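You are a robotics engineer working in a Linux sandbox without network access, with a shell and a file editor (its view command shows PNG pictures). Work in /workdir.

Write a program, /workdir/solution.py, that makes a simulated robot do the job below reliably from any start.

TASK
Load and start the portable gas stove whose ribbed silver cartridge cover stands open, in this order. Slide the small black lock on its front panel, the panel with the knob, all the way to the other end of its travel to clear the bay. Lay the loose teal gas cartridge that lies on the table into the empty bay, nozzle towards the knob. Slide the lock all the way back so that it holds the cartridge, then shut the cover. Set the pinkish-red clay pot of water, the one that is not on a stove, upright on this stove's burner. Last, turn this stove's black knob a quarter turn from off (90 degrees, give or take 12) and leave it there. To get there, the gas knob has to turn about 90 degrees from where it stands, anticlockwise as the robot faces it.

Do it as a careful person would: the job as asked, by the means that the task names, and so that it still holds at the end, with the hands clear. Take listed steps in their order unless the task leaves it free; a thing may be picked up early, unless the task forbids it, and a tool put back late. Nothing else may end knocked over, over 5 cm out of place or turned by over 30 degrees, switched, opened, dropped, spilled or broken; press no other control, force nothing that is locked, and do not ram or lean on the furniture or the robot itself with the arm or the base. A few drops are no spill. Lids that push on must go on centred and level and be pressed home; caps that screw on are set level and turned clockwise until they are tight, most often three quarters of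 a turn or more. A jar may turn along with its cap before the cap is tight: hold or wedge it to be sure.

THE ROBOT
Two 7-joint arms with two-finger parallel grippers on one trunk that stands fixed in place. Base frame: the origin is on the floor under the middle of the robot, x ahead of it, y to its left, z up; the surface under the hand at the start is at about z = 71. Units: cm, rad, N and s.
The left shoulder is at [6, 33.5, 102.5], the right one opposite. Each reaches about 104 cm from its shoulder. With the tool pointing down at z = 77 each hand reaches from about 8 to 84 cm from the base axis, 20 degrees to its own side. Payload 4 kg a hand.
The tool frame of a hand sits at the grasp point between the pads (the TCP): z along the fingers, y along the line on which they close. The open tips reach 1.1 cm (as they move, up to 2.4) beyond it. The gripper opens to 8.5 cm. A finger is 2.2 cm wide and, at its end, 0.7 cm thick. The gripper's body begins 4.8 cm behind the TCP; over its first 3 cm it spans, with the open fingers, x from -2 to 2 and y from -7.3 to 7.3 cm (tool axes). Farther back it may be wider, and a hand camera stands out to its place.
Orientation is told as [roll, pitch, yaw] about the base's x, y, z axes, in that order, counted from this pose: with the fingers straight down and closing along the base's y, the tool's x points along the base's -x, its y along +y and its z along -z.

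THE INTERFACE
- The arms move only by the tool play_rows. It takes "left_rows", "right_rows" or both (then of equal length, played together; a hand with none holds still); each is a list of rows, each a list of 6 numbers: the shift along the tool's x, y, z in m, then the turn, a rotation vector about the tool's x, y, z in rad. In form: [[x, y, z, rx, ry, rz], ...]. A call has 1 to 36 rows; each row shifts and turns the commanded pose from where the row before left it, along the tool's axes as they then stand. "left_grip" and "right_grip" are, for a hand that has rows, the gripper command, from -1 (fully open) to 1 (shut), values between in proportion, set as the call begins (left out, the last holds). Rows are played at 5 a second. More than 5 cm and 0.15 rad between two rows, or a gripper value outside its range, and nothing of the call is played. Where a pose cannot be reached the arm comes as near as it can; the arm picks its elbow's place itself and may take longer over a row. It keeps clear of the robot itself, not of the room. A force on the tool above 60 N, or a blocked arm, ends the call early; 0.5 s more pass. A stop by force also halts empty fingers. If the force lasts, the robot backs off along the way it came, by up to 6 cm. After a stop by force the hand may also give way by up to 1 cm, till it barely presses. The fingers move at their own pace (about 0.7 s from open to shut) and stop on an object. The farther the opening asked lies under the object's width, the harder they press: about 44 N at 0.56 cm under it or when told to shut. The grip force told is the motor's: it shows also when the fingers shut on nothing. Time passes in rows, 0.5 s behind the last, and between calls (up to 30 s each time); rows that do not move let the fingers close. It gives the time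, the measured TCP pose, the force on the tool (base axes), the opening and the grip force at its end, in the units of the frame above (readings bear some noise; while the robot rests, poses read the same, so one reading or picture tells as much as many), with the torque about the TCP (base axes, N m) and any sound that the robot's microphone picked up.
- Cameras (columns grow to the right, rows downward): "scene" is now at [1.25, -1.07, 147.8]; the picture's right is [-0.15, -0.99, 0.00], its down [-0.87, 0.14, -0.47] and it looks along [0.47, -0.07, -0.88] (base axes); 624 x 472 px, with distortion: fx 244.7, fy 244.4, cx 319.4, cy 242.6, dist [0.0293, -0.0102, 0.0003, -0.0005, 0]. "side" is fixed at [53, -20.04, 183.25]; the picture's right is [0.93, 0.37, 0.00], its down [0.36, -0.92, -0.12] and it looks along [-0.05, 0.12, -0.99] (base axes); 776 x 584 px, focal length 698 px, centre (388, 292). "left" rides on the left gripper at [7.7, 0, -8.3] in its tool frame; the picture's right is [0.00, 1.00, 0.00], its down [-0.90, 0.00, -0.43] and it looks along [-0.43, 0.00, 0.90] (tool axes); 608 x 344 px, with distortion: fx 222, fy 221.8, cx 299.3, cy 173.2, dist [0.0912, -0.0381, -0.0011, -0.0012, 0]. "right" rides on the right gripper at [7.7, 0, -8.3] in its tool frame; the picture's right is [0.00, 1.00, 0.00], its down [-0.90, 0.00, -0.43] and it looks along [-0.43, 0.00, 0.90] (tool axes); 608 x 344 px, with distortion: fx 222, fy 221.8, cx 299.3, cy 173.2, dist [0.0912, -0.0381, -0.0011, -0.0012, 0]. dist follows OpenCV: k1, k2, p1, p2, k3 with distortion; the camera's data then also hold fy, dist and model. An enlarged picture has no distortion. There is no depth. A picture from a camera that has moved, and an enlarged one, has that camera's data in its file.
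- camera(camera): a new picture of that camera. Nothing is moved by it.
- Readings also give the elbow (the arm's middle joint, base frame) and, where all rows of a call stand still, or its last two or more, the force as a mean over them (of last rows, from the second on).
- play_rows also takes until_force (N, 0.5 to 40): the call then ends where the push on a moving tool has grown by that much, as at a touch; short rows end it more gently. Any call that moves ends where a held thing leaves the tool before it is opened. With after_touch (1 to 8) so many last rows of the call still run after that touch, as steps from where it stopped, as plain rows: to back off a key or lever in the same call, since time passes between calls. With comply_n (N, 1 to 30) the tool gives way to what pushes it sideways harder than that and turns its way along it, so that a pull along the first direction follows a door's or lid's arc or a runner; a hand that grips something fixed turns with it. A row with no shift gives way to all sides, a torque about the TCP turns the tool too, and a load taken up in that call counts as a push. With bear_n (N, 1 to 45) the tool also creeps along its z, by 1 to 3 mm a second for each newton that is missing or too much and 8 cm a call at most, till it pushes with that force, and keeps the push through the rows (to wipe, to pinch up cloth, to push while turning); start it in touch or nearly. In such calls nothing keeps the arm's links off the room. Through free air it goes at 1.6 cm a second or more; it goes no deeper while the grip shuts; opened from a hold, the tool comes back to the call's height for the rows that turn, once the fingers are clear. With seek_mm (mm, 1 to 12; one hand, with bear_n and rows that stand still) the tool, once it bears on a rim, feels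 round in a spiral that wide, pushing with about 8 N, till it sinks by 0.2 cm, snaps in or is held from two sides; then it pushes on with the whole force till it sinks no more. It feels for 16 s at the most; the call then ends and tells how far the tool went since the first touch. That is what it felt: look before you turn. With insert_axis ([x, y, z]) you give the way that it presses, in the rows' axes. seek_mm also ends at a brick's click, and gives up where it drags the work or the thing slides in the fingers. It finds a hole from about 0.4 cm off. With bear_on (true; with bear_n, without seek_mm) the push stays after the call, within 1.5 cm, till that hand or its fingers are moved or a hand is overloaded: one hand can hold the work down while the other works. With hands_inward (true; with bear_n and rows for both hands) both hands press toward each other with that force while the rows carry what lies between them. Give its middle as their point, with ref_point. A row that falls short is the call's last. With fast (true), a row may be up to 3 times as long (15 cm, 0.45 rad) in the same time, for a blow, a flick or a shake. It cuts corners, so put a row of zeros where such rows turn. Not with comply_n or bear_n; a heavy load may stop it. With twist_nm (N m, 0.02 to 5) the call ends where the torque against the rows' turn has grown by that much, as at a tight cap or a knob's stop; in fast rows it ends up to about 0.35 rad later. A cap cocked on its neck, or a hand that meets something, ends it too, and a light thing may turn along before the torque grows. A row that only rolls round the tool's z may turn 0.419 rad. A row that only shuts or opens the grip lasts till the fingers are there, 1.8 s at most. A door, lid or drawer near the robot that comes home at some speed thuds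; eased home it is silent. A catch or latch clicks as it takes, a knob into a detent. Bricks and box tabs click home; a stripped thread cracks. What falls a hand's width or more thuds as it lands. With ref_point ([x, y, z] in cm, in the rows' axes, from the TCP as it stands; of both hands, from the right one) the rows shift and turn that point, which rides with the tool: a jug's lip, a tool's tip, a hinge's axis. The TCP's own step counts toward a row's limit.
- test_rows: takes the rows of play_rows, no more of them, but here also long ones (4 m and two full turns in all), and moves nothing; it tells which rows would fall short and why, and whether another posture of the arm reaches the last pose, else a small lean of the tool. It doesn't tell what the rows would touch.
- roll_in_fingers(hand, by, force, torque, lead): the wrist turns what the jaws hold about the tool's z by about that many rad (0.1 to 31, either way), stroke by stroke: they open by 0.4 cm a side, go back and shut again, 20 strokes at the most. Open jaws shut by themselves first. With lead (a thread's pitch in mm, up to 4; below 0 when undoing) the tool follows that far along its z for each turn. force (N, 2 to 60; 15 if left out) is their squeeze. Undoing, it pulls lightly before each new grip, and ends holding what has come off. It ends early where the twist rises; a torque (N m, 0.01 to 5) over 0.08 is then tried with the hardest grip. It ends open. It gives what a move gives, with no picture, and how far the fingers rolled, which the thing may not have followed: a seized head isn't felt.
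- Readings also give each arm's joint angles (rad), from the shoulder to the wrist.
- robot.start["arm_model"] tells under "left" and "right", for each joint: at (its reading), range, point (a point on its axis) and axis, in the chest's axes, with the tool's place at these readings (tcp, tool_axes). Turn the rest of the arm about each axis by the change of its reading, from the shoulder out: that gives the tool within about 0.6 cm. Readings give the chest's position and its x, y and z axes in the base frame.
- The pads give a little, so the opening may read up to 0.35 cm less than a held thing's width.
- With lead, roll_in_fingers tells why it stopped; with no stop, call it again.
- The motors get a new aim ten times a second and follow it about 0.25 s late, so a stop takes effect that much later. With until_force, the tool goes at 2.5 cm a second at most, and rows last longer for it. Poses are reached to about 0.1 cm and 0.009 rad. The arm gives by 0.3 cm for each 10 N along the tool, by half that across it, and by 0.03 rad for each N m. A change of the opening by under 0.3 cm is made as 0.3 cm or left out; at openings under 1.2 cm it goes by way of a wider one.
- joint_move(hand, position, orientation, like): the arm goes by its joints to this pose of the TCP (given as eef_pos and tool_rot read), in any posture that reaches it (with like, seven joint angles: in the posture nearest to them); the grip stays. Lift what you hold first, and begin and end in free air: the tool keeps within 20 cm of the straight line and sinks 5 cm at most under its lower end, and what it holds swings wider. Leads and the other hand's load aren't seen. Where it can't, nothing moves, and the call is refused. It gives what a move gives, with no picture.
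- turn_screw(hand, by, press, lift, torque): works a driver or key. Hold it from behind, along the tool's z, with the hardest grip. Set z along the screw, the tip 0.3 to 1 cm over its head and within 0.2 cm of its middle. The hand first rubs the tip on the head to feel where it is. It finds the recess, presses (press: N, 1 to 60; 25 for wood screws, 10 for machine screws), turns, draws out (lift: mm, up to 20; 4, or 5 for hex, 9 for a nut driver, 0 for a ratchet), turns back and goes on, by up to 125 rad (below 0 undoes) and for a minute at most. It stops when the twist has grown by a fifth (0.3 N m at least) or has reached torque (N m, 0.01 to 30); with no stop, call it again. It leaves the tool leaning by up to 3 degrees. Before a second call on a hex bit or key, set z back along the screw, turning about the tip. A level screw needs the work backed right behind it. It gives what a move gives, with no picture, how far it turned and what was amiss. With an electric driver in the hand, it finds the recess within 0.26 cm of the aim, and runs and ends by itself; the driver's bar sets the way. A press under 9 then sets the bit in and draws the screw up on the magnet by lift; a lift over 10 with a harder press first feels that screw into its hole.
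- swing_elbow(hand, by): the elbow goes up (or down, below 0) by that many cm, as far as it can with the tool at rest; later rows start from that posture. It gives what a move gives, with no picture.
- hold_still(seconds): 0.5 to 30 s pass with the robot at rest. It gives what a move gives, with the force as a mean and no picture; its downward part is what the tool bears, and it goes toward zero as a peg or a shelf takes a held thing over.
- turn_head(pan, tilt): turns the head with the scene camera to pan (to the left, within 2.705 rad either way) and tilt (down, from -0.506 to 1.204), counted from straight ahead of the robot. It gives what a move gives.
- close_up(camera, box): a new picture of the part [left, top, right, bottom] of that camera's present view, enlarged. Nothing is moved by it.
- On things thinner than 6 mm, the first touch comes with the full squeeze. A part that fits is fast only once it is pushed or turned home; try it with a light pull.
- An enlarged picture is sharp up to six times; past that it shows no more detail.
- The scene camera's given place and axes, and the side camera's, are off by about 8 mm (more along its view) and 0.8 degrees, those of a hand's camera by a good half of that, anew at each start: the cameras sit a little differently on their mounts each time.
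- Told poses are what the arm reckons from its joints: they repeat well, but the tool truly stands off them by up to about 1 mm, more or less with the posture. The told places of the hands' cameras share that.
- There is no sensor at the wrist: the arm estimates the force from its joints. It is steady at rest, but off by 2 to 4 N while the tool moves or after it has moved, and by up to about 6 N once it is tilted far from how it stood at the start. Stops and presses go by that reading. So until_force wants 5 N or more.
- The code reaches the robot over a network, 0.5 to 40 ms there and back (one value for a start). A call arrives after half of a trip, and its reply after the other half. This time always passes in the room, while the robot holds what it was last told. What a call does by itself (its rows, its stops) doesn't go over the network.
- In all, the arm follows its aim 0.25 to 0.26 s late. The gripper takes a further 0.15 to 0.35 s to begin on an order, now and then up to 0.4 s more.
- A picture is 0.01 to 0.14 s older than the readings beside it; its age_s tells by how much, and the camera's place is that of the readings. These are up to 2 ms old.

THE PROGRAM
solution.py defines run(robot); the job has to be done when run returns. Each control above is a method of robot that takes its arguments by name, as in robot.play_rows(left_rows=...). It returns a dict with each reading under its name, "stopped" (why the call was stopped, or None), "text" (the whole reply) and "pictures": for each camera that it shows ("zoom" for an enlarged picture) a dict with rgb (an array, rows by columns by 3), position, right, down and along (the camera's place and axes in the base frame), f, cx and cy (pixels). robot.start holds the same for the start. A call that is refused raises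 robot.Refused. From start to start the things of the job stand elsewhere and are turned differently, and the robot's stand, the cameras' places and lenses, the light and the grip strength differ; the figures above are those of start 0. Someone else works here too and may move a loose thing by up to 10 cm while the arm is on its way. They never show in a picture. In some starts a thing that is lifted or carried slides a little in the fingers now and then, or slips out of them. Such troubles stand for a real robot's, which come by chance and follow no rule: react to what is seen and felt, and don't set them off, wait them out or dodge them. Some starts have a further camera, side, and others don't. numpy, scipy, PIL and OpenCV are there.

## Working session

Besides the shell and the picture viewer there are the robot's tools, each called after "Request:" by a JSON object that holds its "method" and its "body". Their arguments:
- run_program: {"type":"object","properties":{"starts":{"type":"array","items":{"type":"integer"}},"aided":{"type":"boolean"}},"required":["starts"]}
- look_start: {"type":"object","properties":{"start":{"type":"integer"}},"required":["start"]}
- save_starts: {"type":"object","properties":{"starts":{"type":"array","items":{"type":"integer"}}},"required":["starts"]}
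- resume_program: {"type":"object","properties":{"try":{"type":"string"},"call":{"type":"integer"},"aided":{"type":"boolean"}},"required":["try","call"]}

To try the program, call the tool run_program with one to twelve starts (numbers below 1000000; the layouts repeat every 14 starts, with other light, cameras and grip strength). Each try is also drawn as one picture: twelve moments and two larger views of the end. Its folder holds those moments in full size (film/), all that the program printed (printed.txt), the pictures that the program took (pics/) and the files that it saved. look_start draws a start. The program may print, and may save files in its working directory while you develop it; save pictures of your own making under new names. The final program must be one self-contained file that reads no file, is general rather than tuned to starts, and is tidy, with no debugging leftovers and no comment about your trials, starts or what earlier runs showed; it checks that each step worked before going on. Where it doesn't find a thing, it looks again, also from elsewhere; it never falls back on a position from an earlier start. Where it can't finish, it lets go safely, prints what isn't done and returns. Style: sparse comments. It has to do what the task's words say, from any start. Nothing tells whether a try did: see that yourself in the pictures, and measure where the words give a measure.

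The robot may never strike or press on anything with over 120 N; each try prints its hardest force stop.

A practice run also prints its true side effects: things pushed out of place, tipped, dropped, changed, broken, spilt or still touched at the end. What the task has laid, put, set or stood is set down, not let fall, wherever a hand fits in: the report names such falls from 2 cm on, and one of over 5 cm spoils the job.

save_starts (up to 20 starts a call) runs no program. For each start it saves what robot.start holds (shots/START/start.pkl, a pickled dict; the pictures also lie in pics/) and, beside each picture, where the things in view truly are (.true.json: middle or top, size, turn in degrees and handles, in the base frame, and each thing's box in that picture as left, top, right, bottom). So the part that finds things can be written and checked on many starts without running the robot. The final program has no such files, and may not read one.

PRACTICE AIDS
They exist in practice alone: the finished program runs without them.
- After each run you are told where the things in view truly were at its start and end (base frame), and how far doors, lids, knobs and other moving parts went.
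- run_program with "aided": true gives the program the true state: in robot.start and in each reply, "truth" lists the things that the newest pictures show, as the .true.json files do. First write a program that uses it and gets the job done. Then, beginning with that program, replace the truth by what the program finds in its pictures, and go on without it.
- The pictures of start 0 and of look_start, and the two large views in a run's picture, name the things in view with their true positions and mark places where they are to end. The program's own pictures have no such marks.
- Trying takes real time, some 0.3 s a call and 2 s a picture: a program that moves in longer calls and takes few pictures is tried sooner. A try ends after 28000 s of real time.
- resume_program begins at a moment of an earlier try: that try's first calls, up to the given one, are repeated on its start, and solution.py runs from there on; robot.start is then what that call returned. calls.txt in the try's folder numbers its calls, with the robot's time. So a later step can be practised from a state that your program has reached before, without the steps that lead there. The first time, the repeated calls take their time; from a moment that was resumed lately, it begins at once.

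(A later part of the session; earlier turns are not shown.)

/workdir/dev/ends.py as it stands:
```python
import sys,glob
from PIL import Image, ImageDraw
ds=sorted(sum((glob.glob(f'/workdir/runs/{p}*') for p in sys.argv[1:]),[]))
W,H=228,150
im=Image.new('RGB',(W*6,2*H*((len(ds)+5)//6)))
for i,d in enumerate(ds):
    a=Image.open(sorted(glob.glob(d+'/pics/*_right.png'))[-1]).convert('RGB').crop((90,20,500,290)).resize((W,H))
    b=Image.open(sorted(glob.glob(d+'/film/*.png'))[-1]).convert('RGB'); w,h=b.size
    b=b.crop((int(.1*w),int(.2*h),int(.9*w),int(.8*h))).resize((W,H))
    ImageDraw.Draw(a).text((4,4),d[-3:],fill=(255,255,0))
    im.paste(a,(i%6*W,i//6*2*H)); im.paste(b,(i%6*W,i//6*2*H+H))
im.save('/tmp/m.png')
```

View /tmp/c815.png

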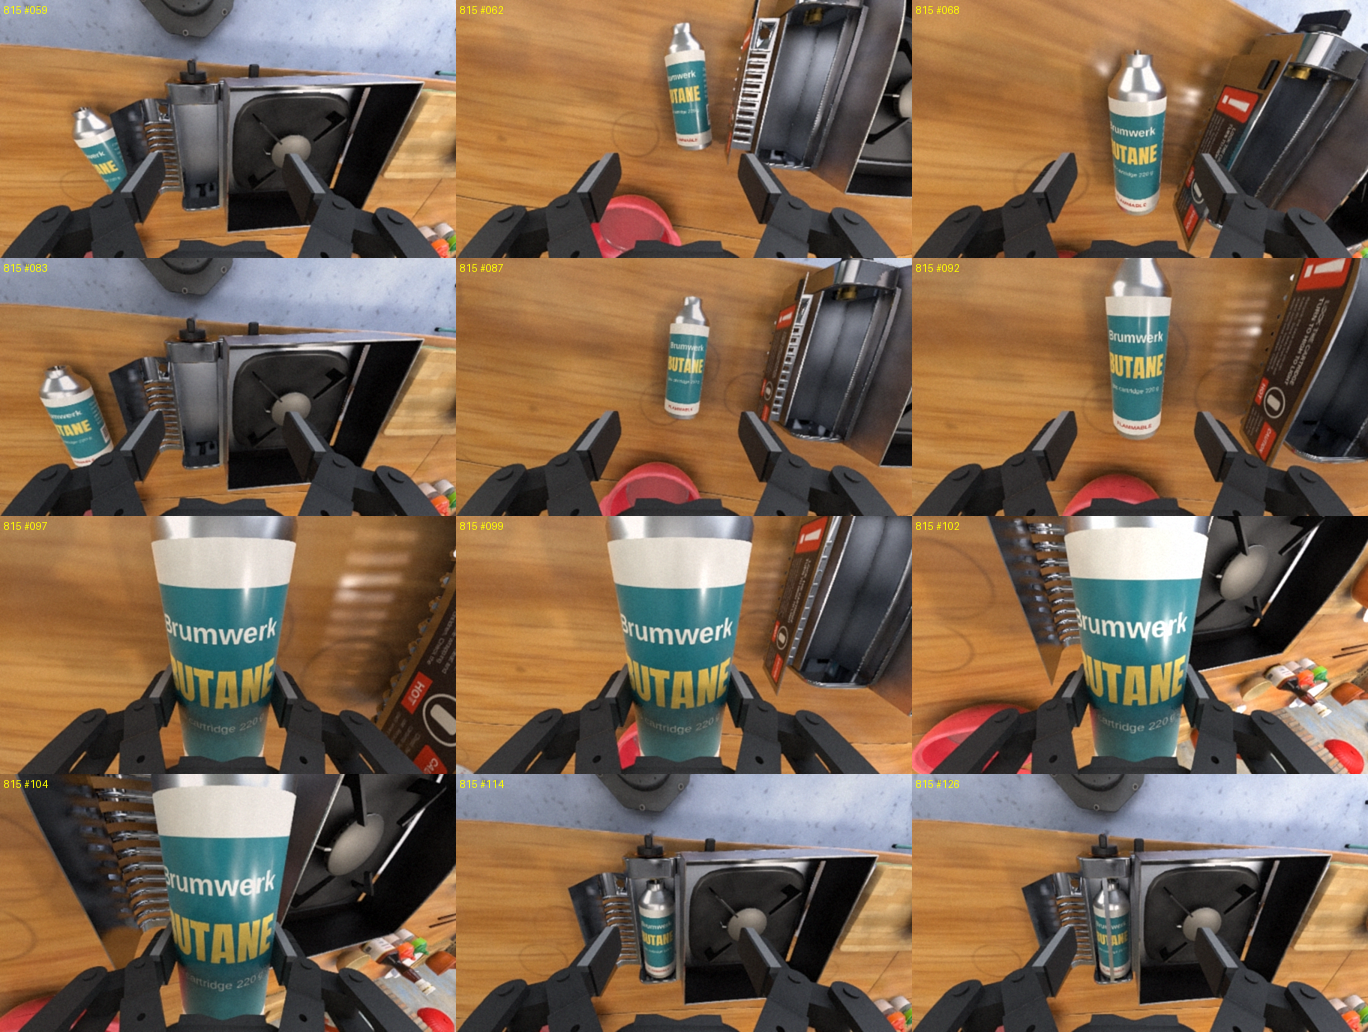

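View /tmp/c817.png

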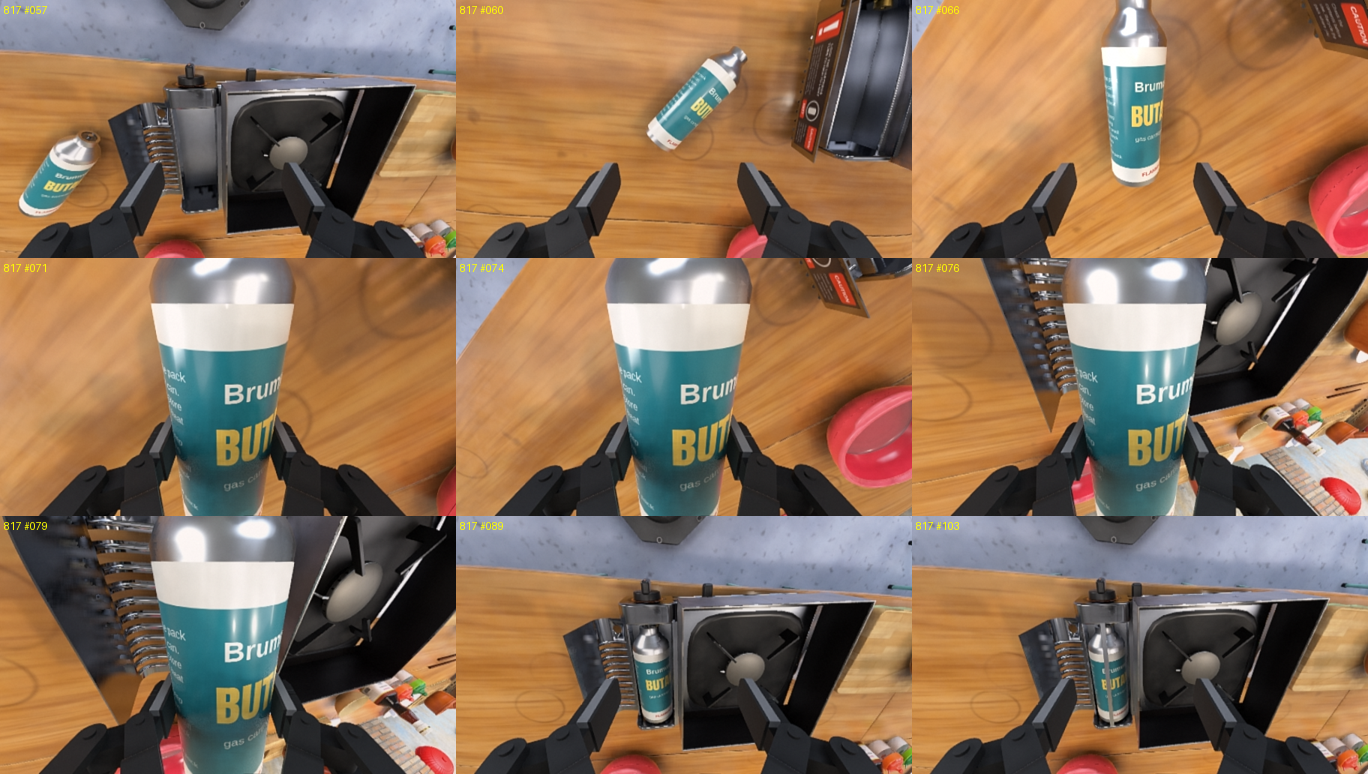

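View /tmp/c818.png

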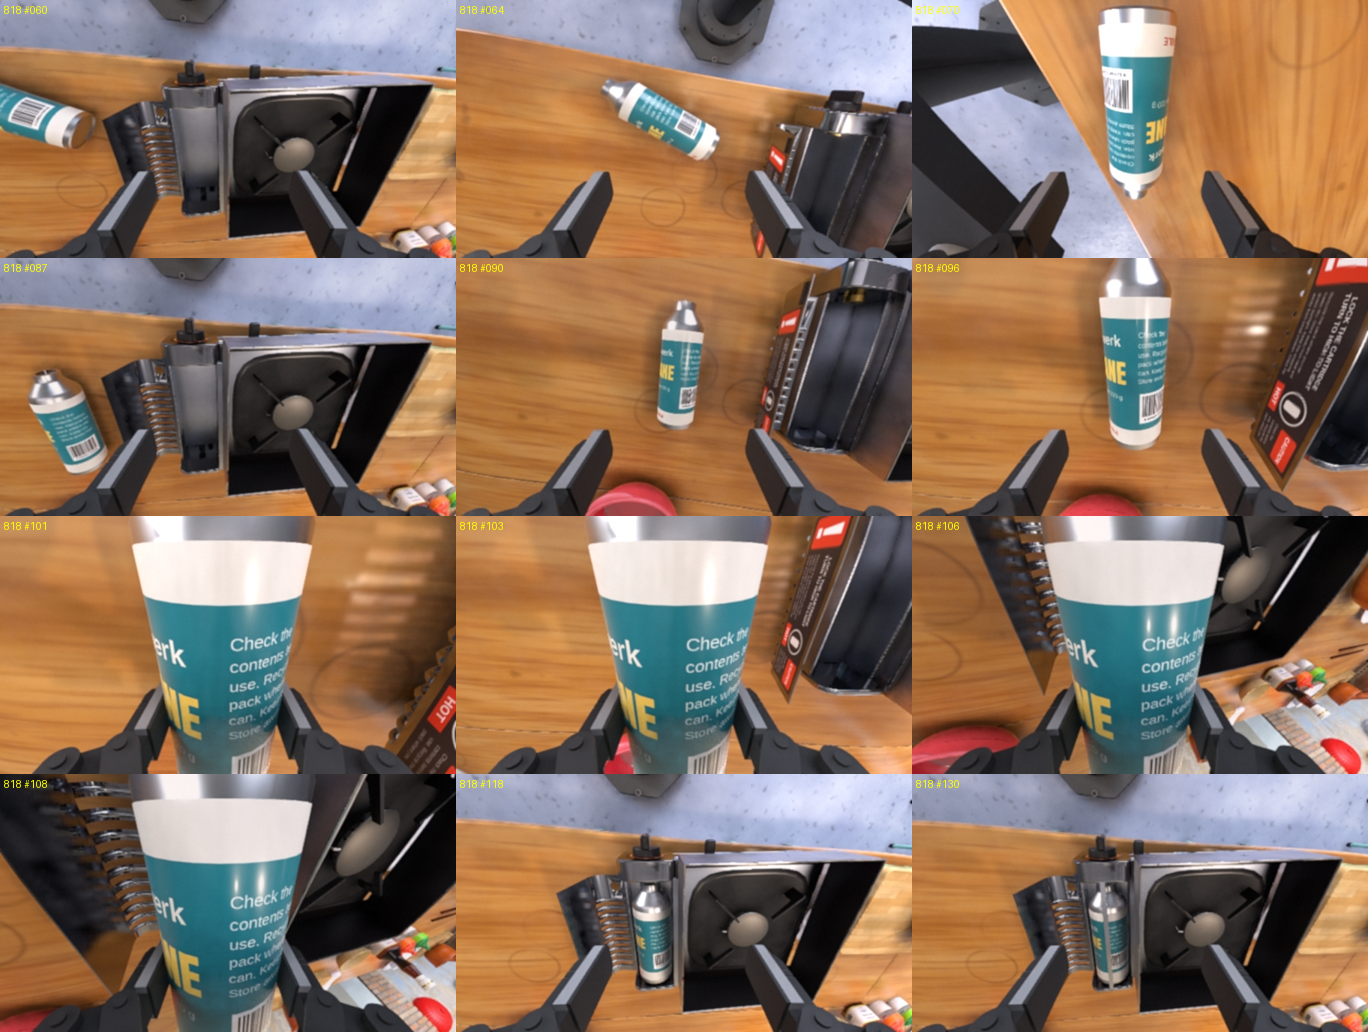

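```bash
cd /workdir && python dev/ends.py 076; grep -n "def " solution.py | sed -n '60,140p'; for s in 815 818; do echo == $s; sed -n '57,68p' runs/076_start$s/calls.txt | tr '\n' ';'; echo; done; for d in runs/075_start* runs/076_start*; do echo -n "$d $(wc -l < $d/calls.txt) "; cmp -s $d/solution.py solution.py && echo same; done
```

```text
510:    def __init__(self, robot, side):
517:    def pose(self):
522:    def opening(self):
526:    def holding(self):
529:    def view(self):
532:    def rows(self, path):
538:    def play(self, path, opening=None, **options):
548:    def grip(self, opening):
552:    def corners(self, poses):
562:    def move(self, *poses, speed=22.0, **options):
574:    def reach(self, *poses, **options):
578:    def lower(self, pose, **options):
586:    def can_reach(self, *poses):
589:    def by_joints(self, pose):
599:    def park(self):
606:    def swing(self, pose, **options):
627:def aimed(target, away, slant, yaw=0.0):
633:def viewpoint(target, away):
640:def hand_points(opening):
652:def crowding(points, stove, cover_turn, pot):
671:def wall_grip(pot, bearing, pitch, lean=18.5):
676:def off_ears(pot, bearings):
684:def cheapest(choices, count=10):
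689:    def __init__(self, robot):
700:    def let_go(self):
709:    def put_back(self):
719:    def attempt(self):
730:    def look(self):
736:    def travel(self, pose, **options):
745:    def look_from(self, pose):
749:    def survey(self):
751:        def scene():
764:    def calibrate(self):
777:    def find_stove(self):
785:    def measure_stove(self, rough):
806:    def view_from_above(self):
810:    def view_from_front(self):
818:    def inspect(self):
828:    def prepare(self):
837:    def push_lock(self, start, end):
839:        def astride(y):
848:    def slide_lock(self, goal):
862:    def see_cartridge(self, views, guess):
872:    def view_cartridge(self, near, eye):
890:    def find_cartridge(self):
901:    def cartridge_still_there(self, cartridge):
906:    def cartridge_in_hand(self):
920:    def grasp_cartridge(self, cartridge, hold, opening):
934:    def hindrance(self, grip, hand, cover_turn):
939:    def shift_cartridge(self, cartridge):
971:    def lies_well(self, cartridge):
978:    def held_firmly(self):
982:    def take_cartridge(self, cartridge):
994:    def lay_cartridge(self):
1015:    def cartridge_seated(self):
1021:    def load_cartridge(self):
1040:    def cover_shut(self):
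1044:    def open_cover(self):
1046:        def lifting(angle, gap=0.0):
1060:    def shut_cover(self):
1061:        def pushing(angle, gap):
1078:    def see_pot(self, view, near, span):
1087:    def view_pot(self, foot):
1090:    def find_pot(self):
1099:    def pot_still_there(self, pot):
1104:    def clearance(self, points):
1109:    def in_the_way(self, *grips):
1113:    def pot_holds(self, pot):
1125:    def handy_place(self, pot):
1134:    def take_pot(self, pot, grip):
1145:    def tow_pot(self, pot):
1167:    def join_left_hand(self, grip):
1174:    def carry_pot(self, pot, holds):
1202:    def set_pot(self):
1218:    def read_knob(self):
1222:    def holding_knob(self, angle):
1226:    def push_knob(self, start):
1228:        def pushing(angle, gap=0.6):
1237:    def twist_knob(self, angle):
1246:    def turn_knob(self, angle):
1256:    def light(self):
== 815
57 77.3 s camera;58 82.3 s play_rows;59 83.9 s play_rows;60 85.4 s play_rows;61 89.5 s play_rows;62 99.4 s play_rows;63 100.9 s play_rows;64 103.2 s play_rows;65 104.8 s play_rows;66 104.8 s test_rows;67 107.5 s play_rows;68 107.5 s camera;
== 818
57 74.4 s play_rows;58 75.9 s play_rows;59 75.9 s camera;60 80.9 s play_rows;61 82.7 s play_rows;62 84.2 s play_rows;63 90.5 s play_rows;64 100.4 s play_rows;65 101.9 s play_rows;66 104.2 s play_rows;67 105.8 s play_rows;68 105.8 s test_rows;
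runs/075_start801 156 same
runs/075_start802 160 same
runs/075_start803 161 same
runs/075_start804 156 same
runs/075_start805 156 same
runs/075_start806 156 same
runs/075_start807 156 same
runs/075_start808 157 same
runs/075_start809 156 same
runs/075_start810 174 same
runs/075_start811 157 same
runs/075_start812 156 same
runs/076_start813 156 same
runs/076_start814 156 same
runs/076_start815 189 same
runs/076_start816 160 same
runs/076_start817 175 same
runs/076_start818 192 same
runs/076_start819 156 same
runs/076_start820 156 same
runs/076_start821 156 same
runs/076_start822 156 same
runs/076_start823 156 same
runs/076_start824 155 same
```

View /tmp/m.png

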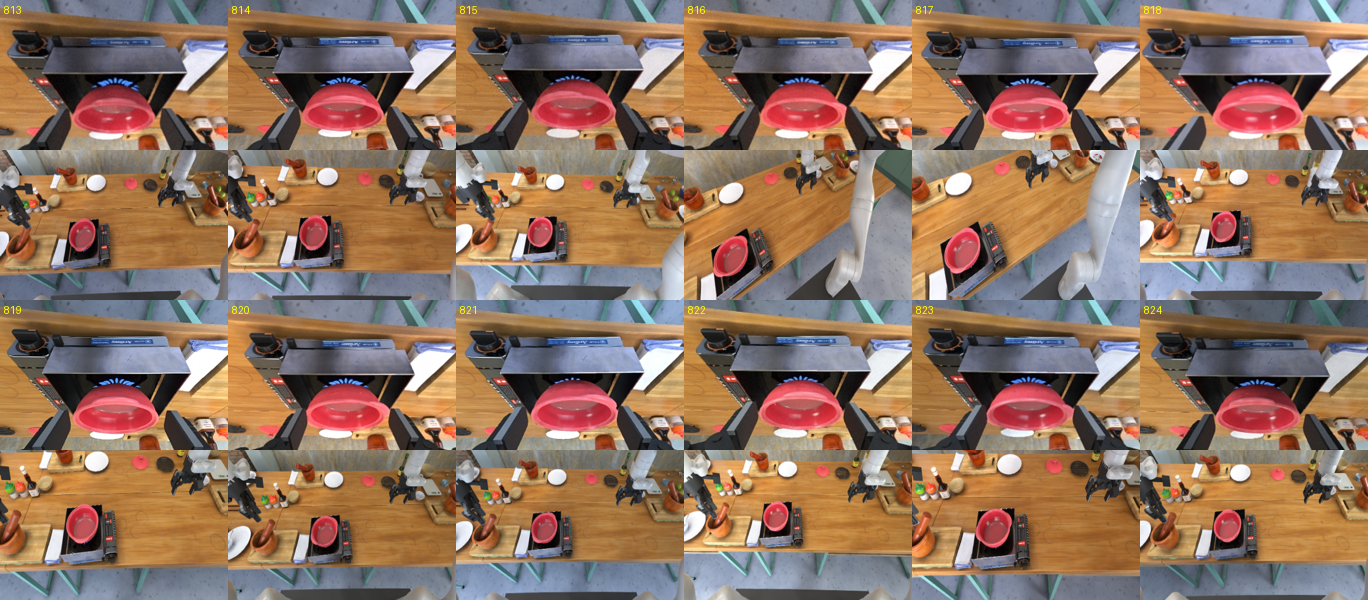

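```bash
cd /workdir && sed -n '939,977p' solution.py; python - <<'E'
import difflib
def L(s): return [l.split()[3] for l in open(f'runs/076_start{s}/calls.txt')]
def T(s): return [l.split()[1] for l in open(f'runs/076_start{s}/calls.txt')]
a,b=L(819),L(817);t=T(817)
for op,i,j,k,l in difflib.SequenceMatcher(None,a,b,autojunk=False).get_opcodes():
    if op!='equal': print(op,a[i:j],'->',b[k:l],'at call',k+1,t[min(k,len(t)-1)],'s')
E
cmp solution.py dev/final_v10.py && echo final-intact
```

```text
    def shift_cartridge(self, cartridge):
        """Brings a cartridge that lies awkwardly to the table beside the stove, nozzle forward."""
        beside = self.stove @ at(2, -23, CARTRIDGE_RADIUS) @ turn("z", 180)
        height = cartridge[2, 3] - self.table - CARTRIDGE_RADIUS
        choices, cover_turn = [], 0 if self.cover_shut() or height > COVER_TOP - 0.5 else COVER_OPEN
        for rise, opening in [(0.3, WIDE_OPEN), (0.4, 7.5), (1.2, 7.5)] + [(2.5, 7.2)] * int(height < 1):
            points = hand_points(opening)
            for along, lean, flip in product((-7.5, -5.5, -3.5, 0, 3), range(-42, 43, 7), (0, 180)):
                upright = at(along, 0, rise) @ turn("xz", [180, flip])
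                hold = turn("x", lean) @ upright
                grip = cartridge @ hold
                if -165 < wrist_turn(grip) < 25 and stretch(grip) < LONGEST_STRETCH:
                    cost = (abs(lean) / 200 + along ** 2 / 200 + rise ** 2 / 10 - opening / 8
                            + self.hindrance(grip, points, cover_turn))
                    choices.append((cost, rise, opening, hold, upright))
        for rise, opening, hold, upright in cheapest(choices):
            grip = cartridge @ hold
            if self.arm.can_reach(back(grip, 10), grip):
                break
        else:
            raise Unfinished("the cartridge is out of reach")
        if not self.grasp_cartridge(cartridge, hold, opening):
            return
        if rise > 2:
            # Only the tips hold it, so it is drawn clear close above the table.
            drawn = at(*-11 * grip[:2, 2])
            self.arm.reach(at(z=0.6) @ drawn @ grip, speed=6)
            self.taken_from = drawn @ cartridge @ upright, WIDE_OPEN
        else:
            self.arm.reach(back(grip, 3), speed=6)
            self.taken_from = beside @ upright, WIDE_OPEN

    def lies_well(self, cartridge):
        """Whether the cartridge is clear of the cover's swing and can be taken from above."""
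        grip = cartridge @ CARTRIDGE_GRIP
        return (self.clearance(moved(cartridge, [(-10, 0, 0), (0, 0, 0), (8, 0, 0)])).min() > 9.5
                and self.hindrance(grip, hand_points(WIDE_OPEN), COVER_OPEN) < 0.35
                and -150 < wrist_turn(grip) < 25 and self.arm.can_reach(back(grip, 10), grip))

insert [] -> ['play_rows', 'play_rows', 'play_rows', 'test_rows', 'play_rows', 'camera', 'test_rows', 'play_rows', 'camera', 'test_rows', 'test_rows', 'play_rows', 'play_rows', 'camera'] at call 30 34.9 s
insert [] -> ['turn_head', 'camera', 'test_rows', 'play_rows'] at call 99 133.4 s
replace ['test_rows'] -> ['play_rows', 'joint_move'] at call 116 163.8 s
final-intact
```

View /workdir/runs/076_start817/film.png

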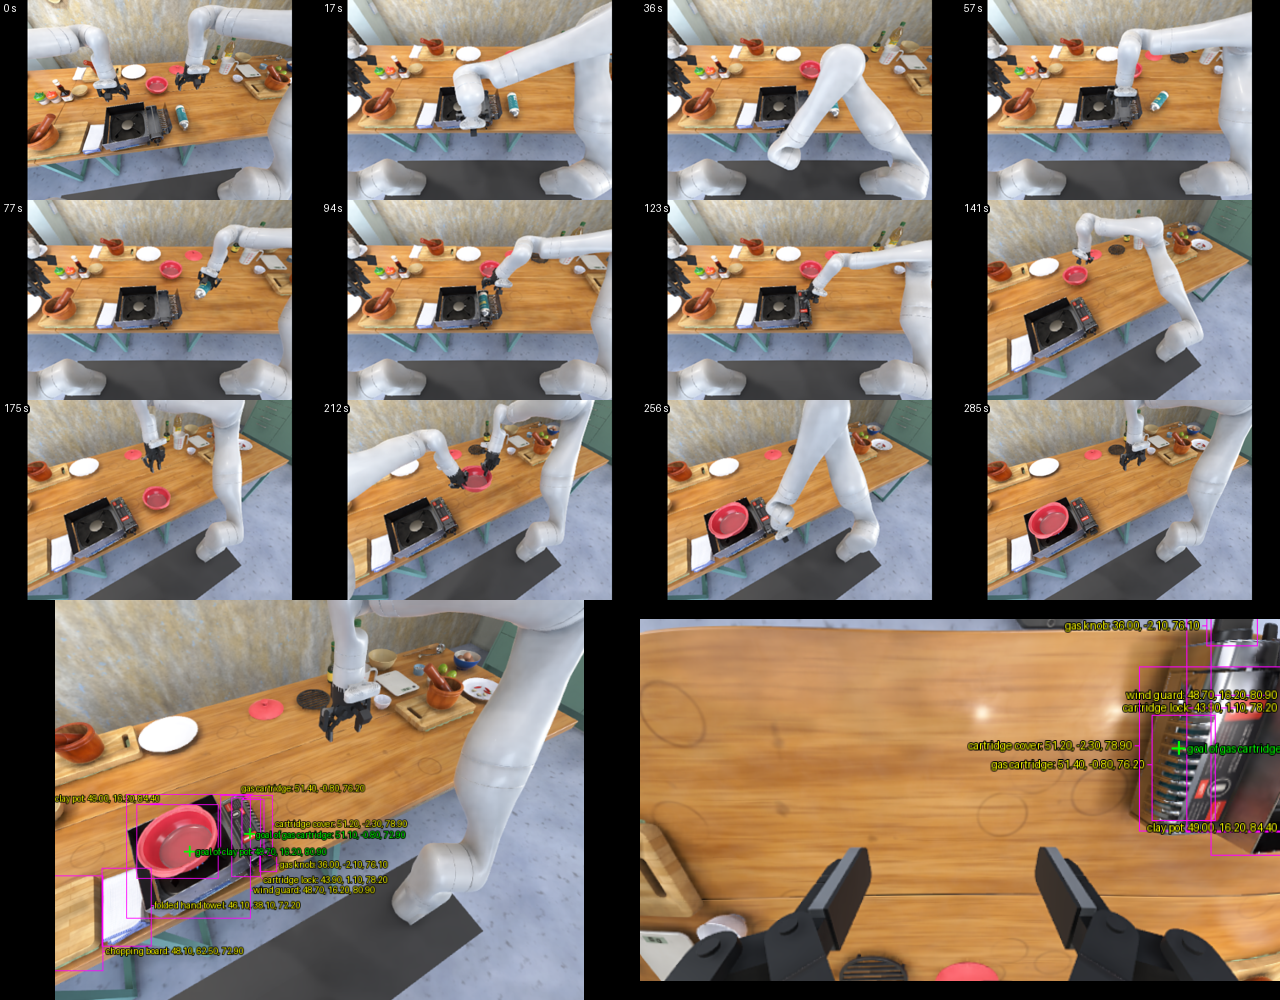

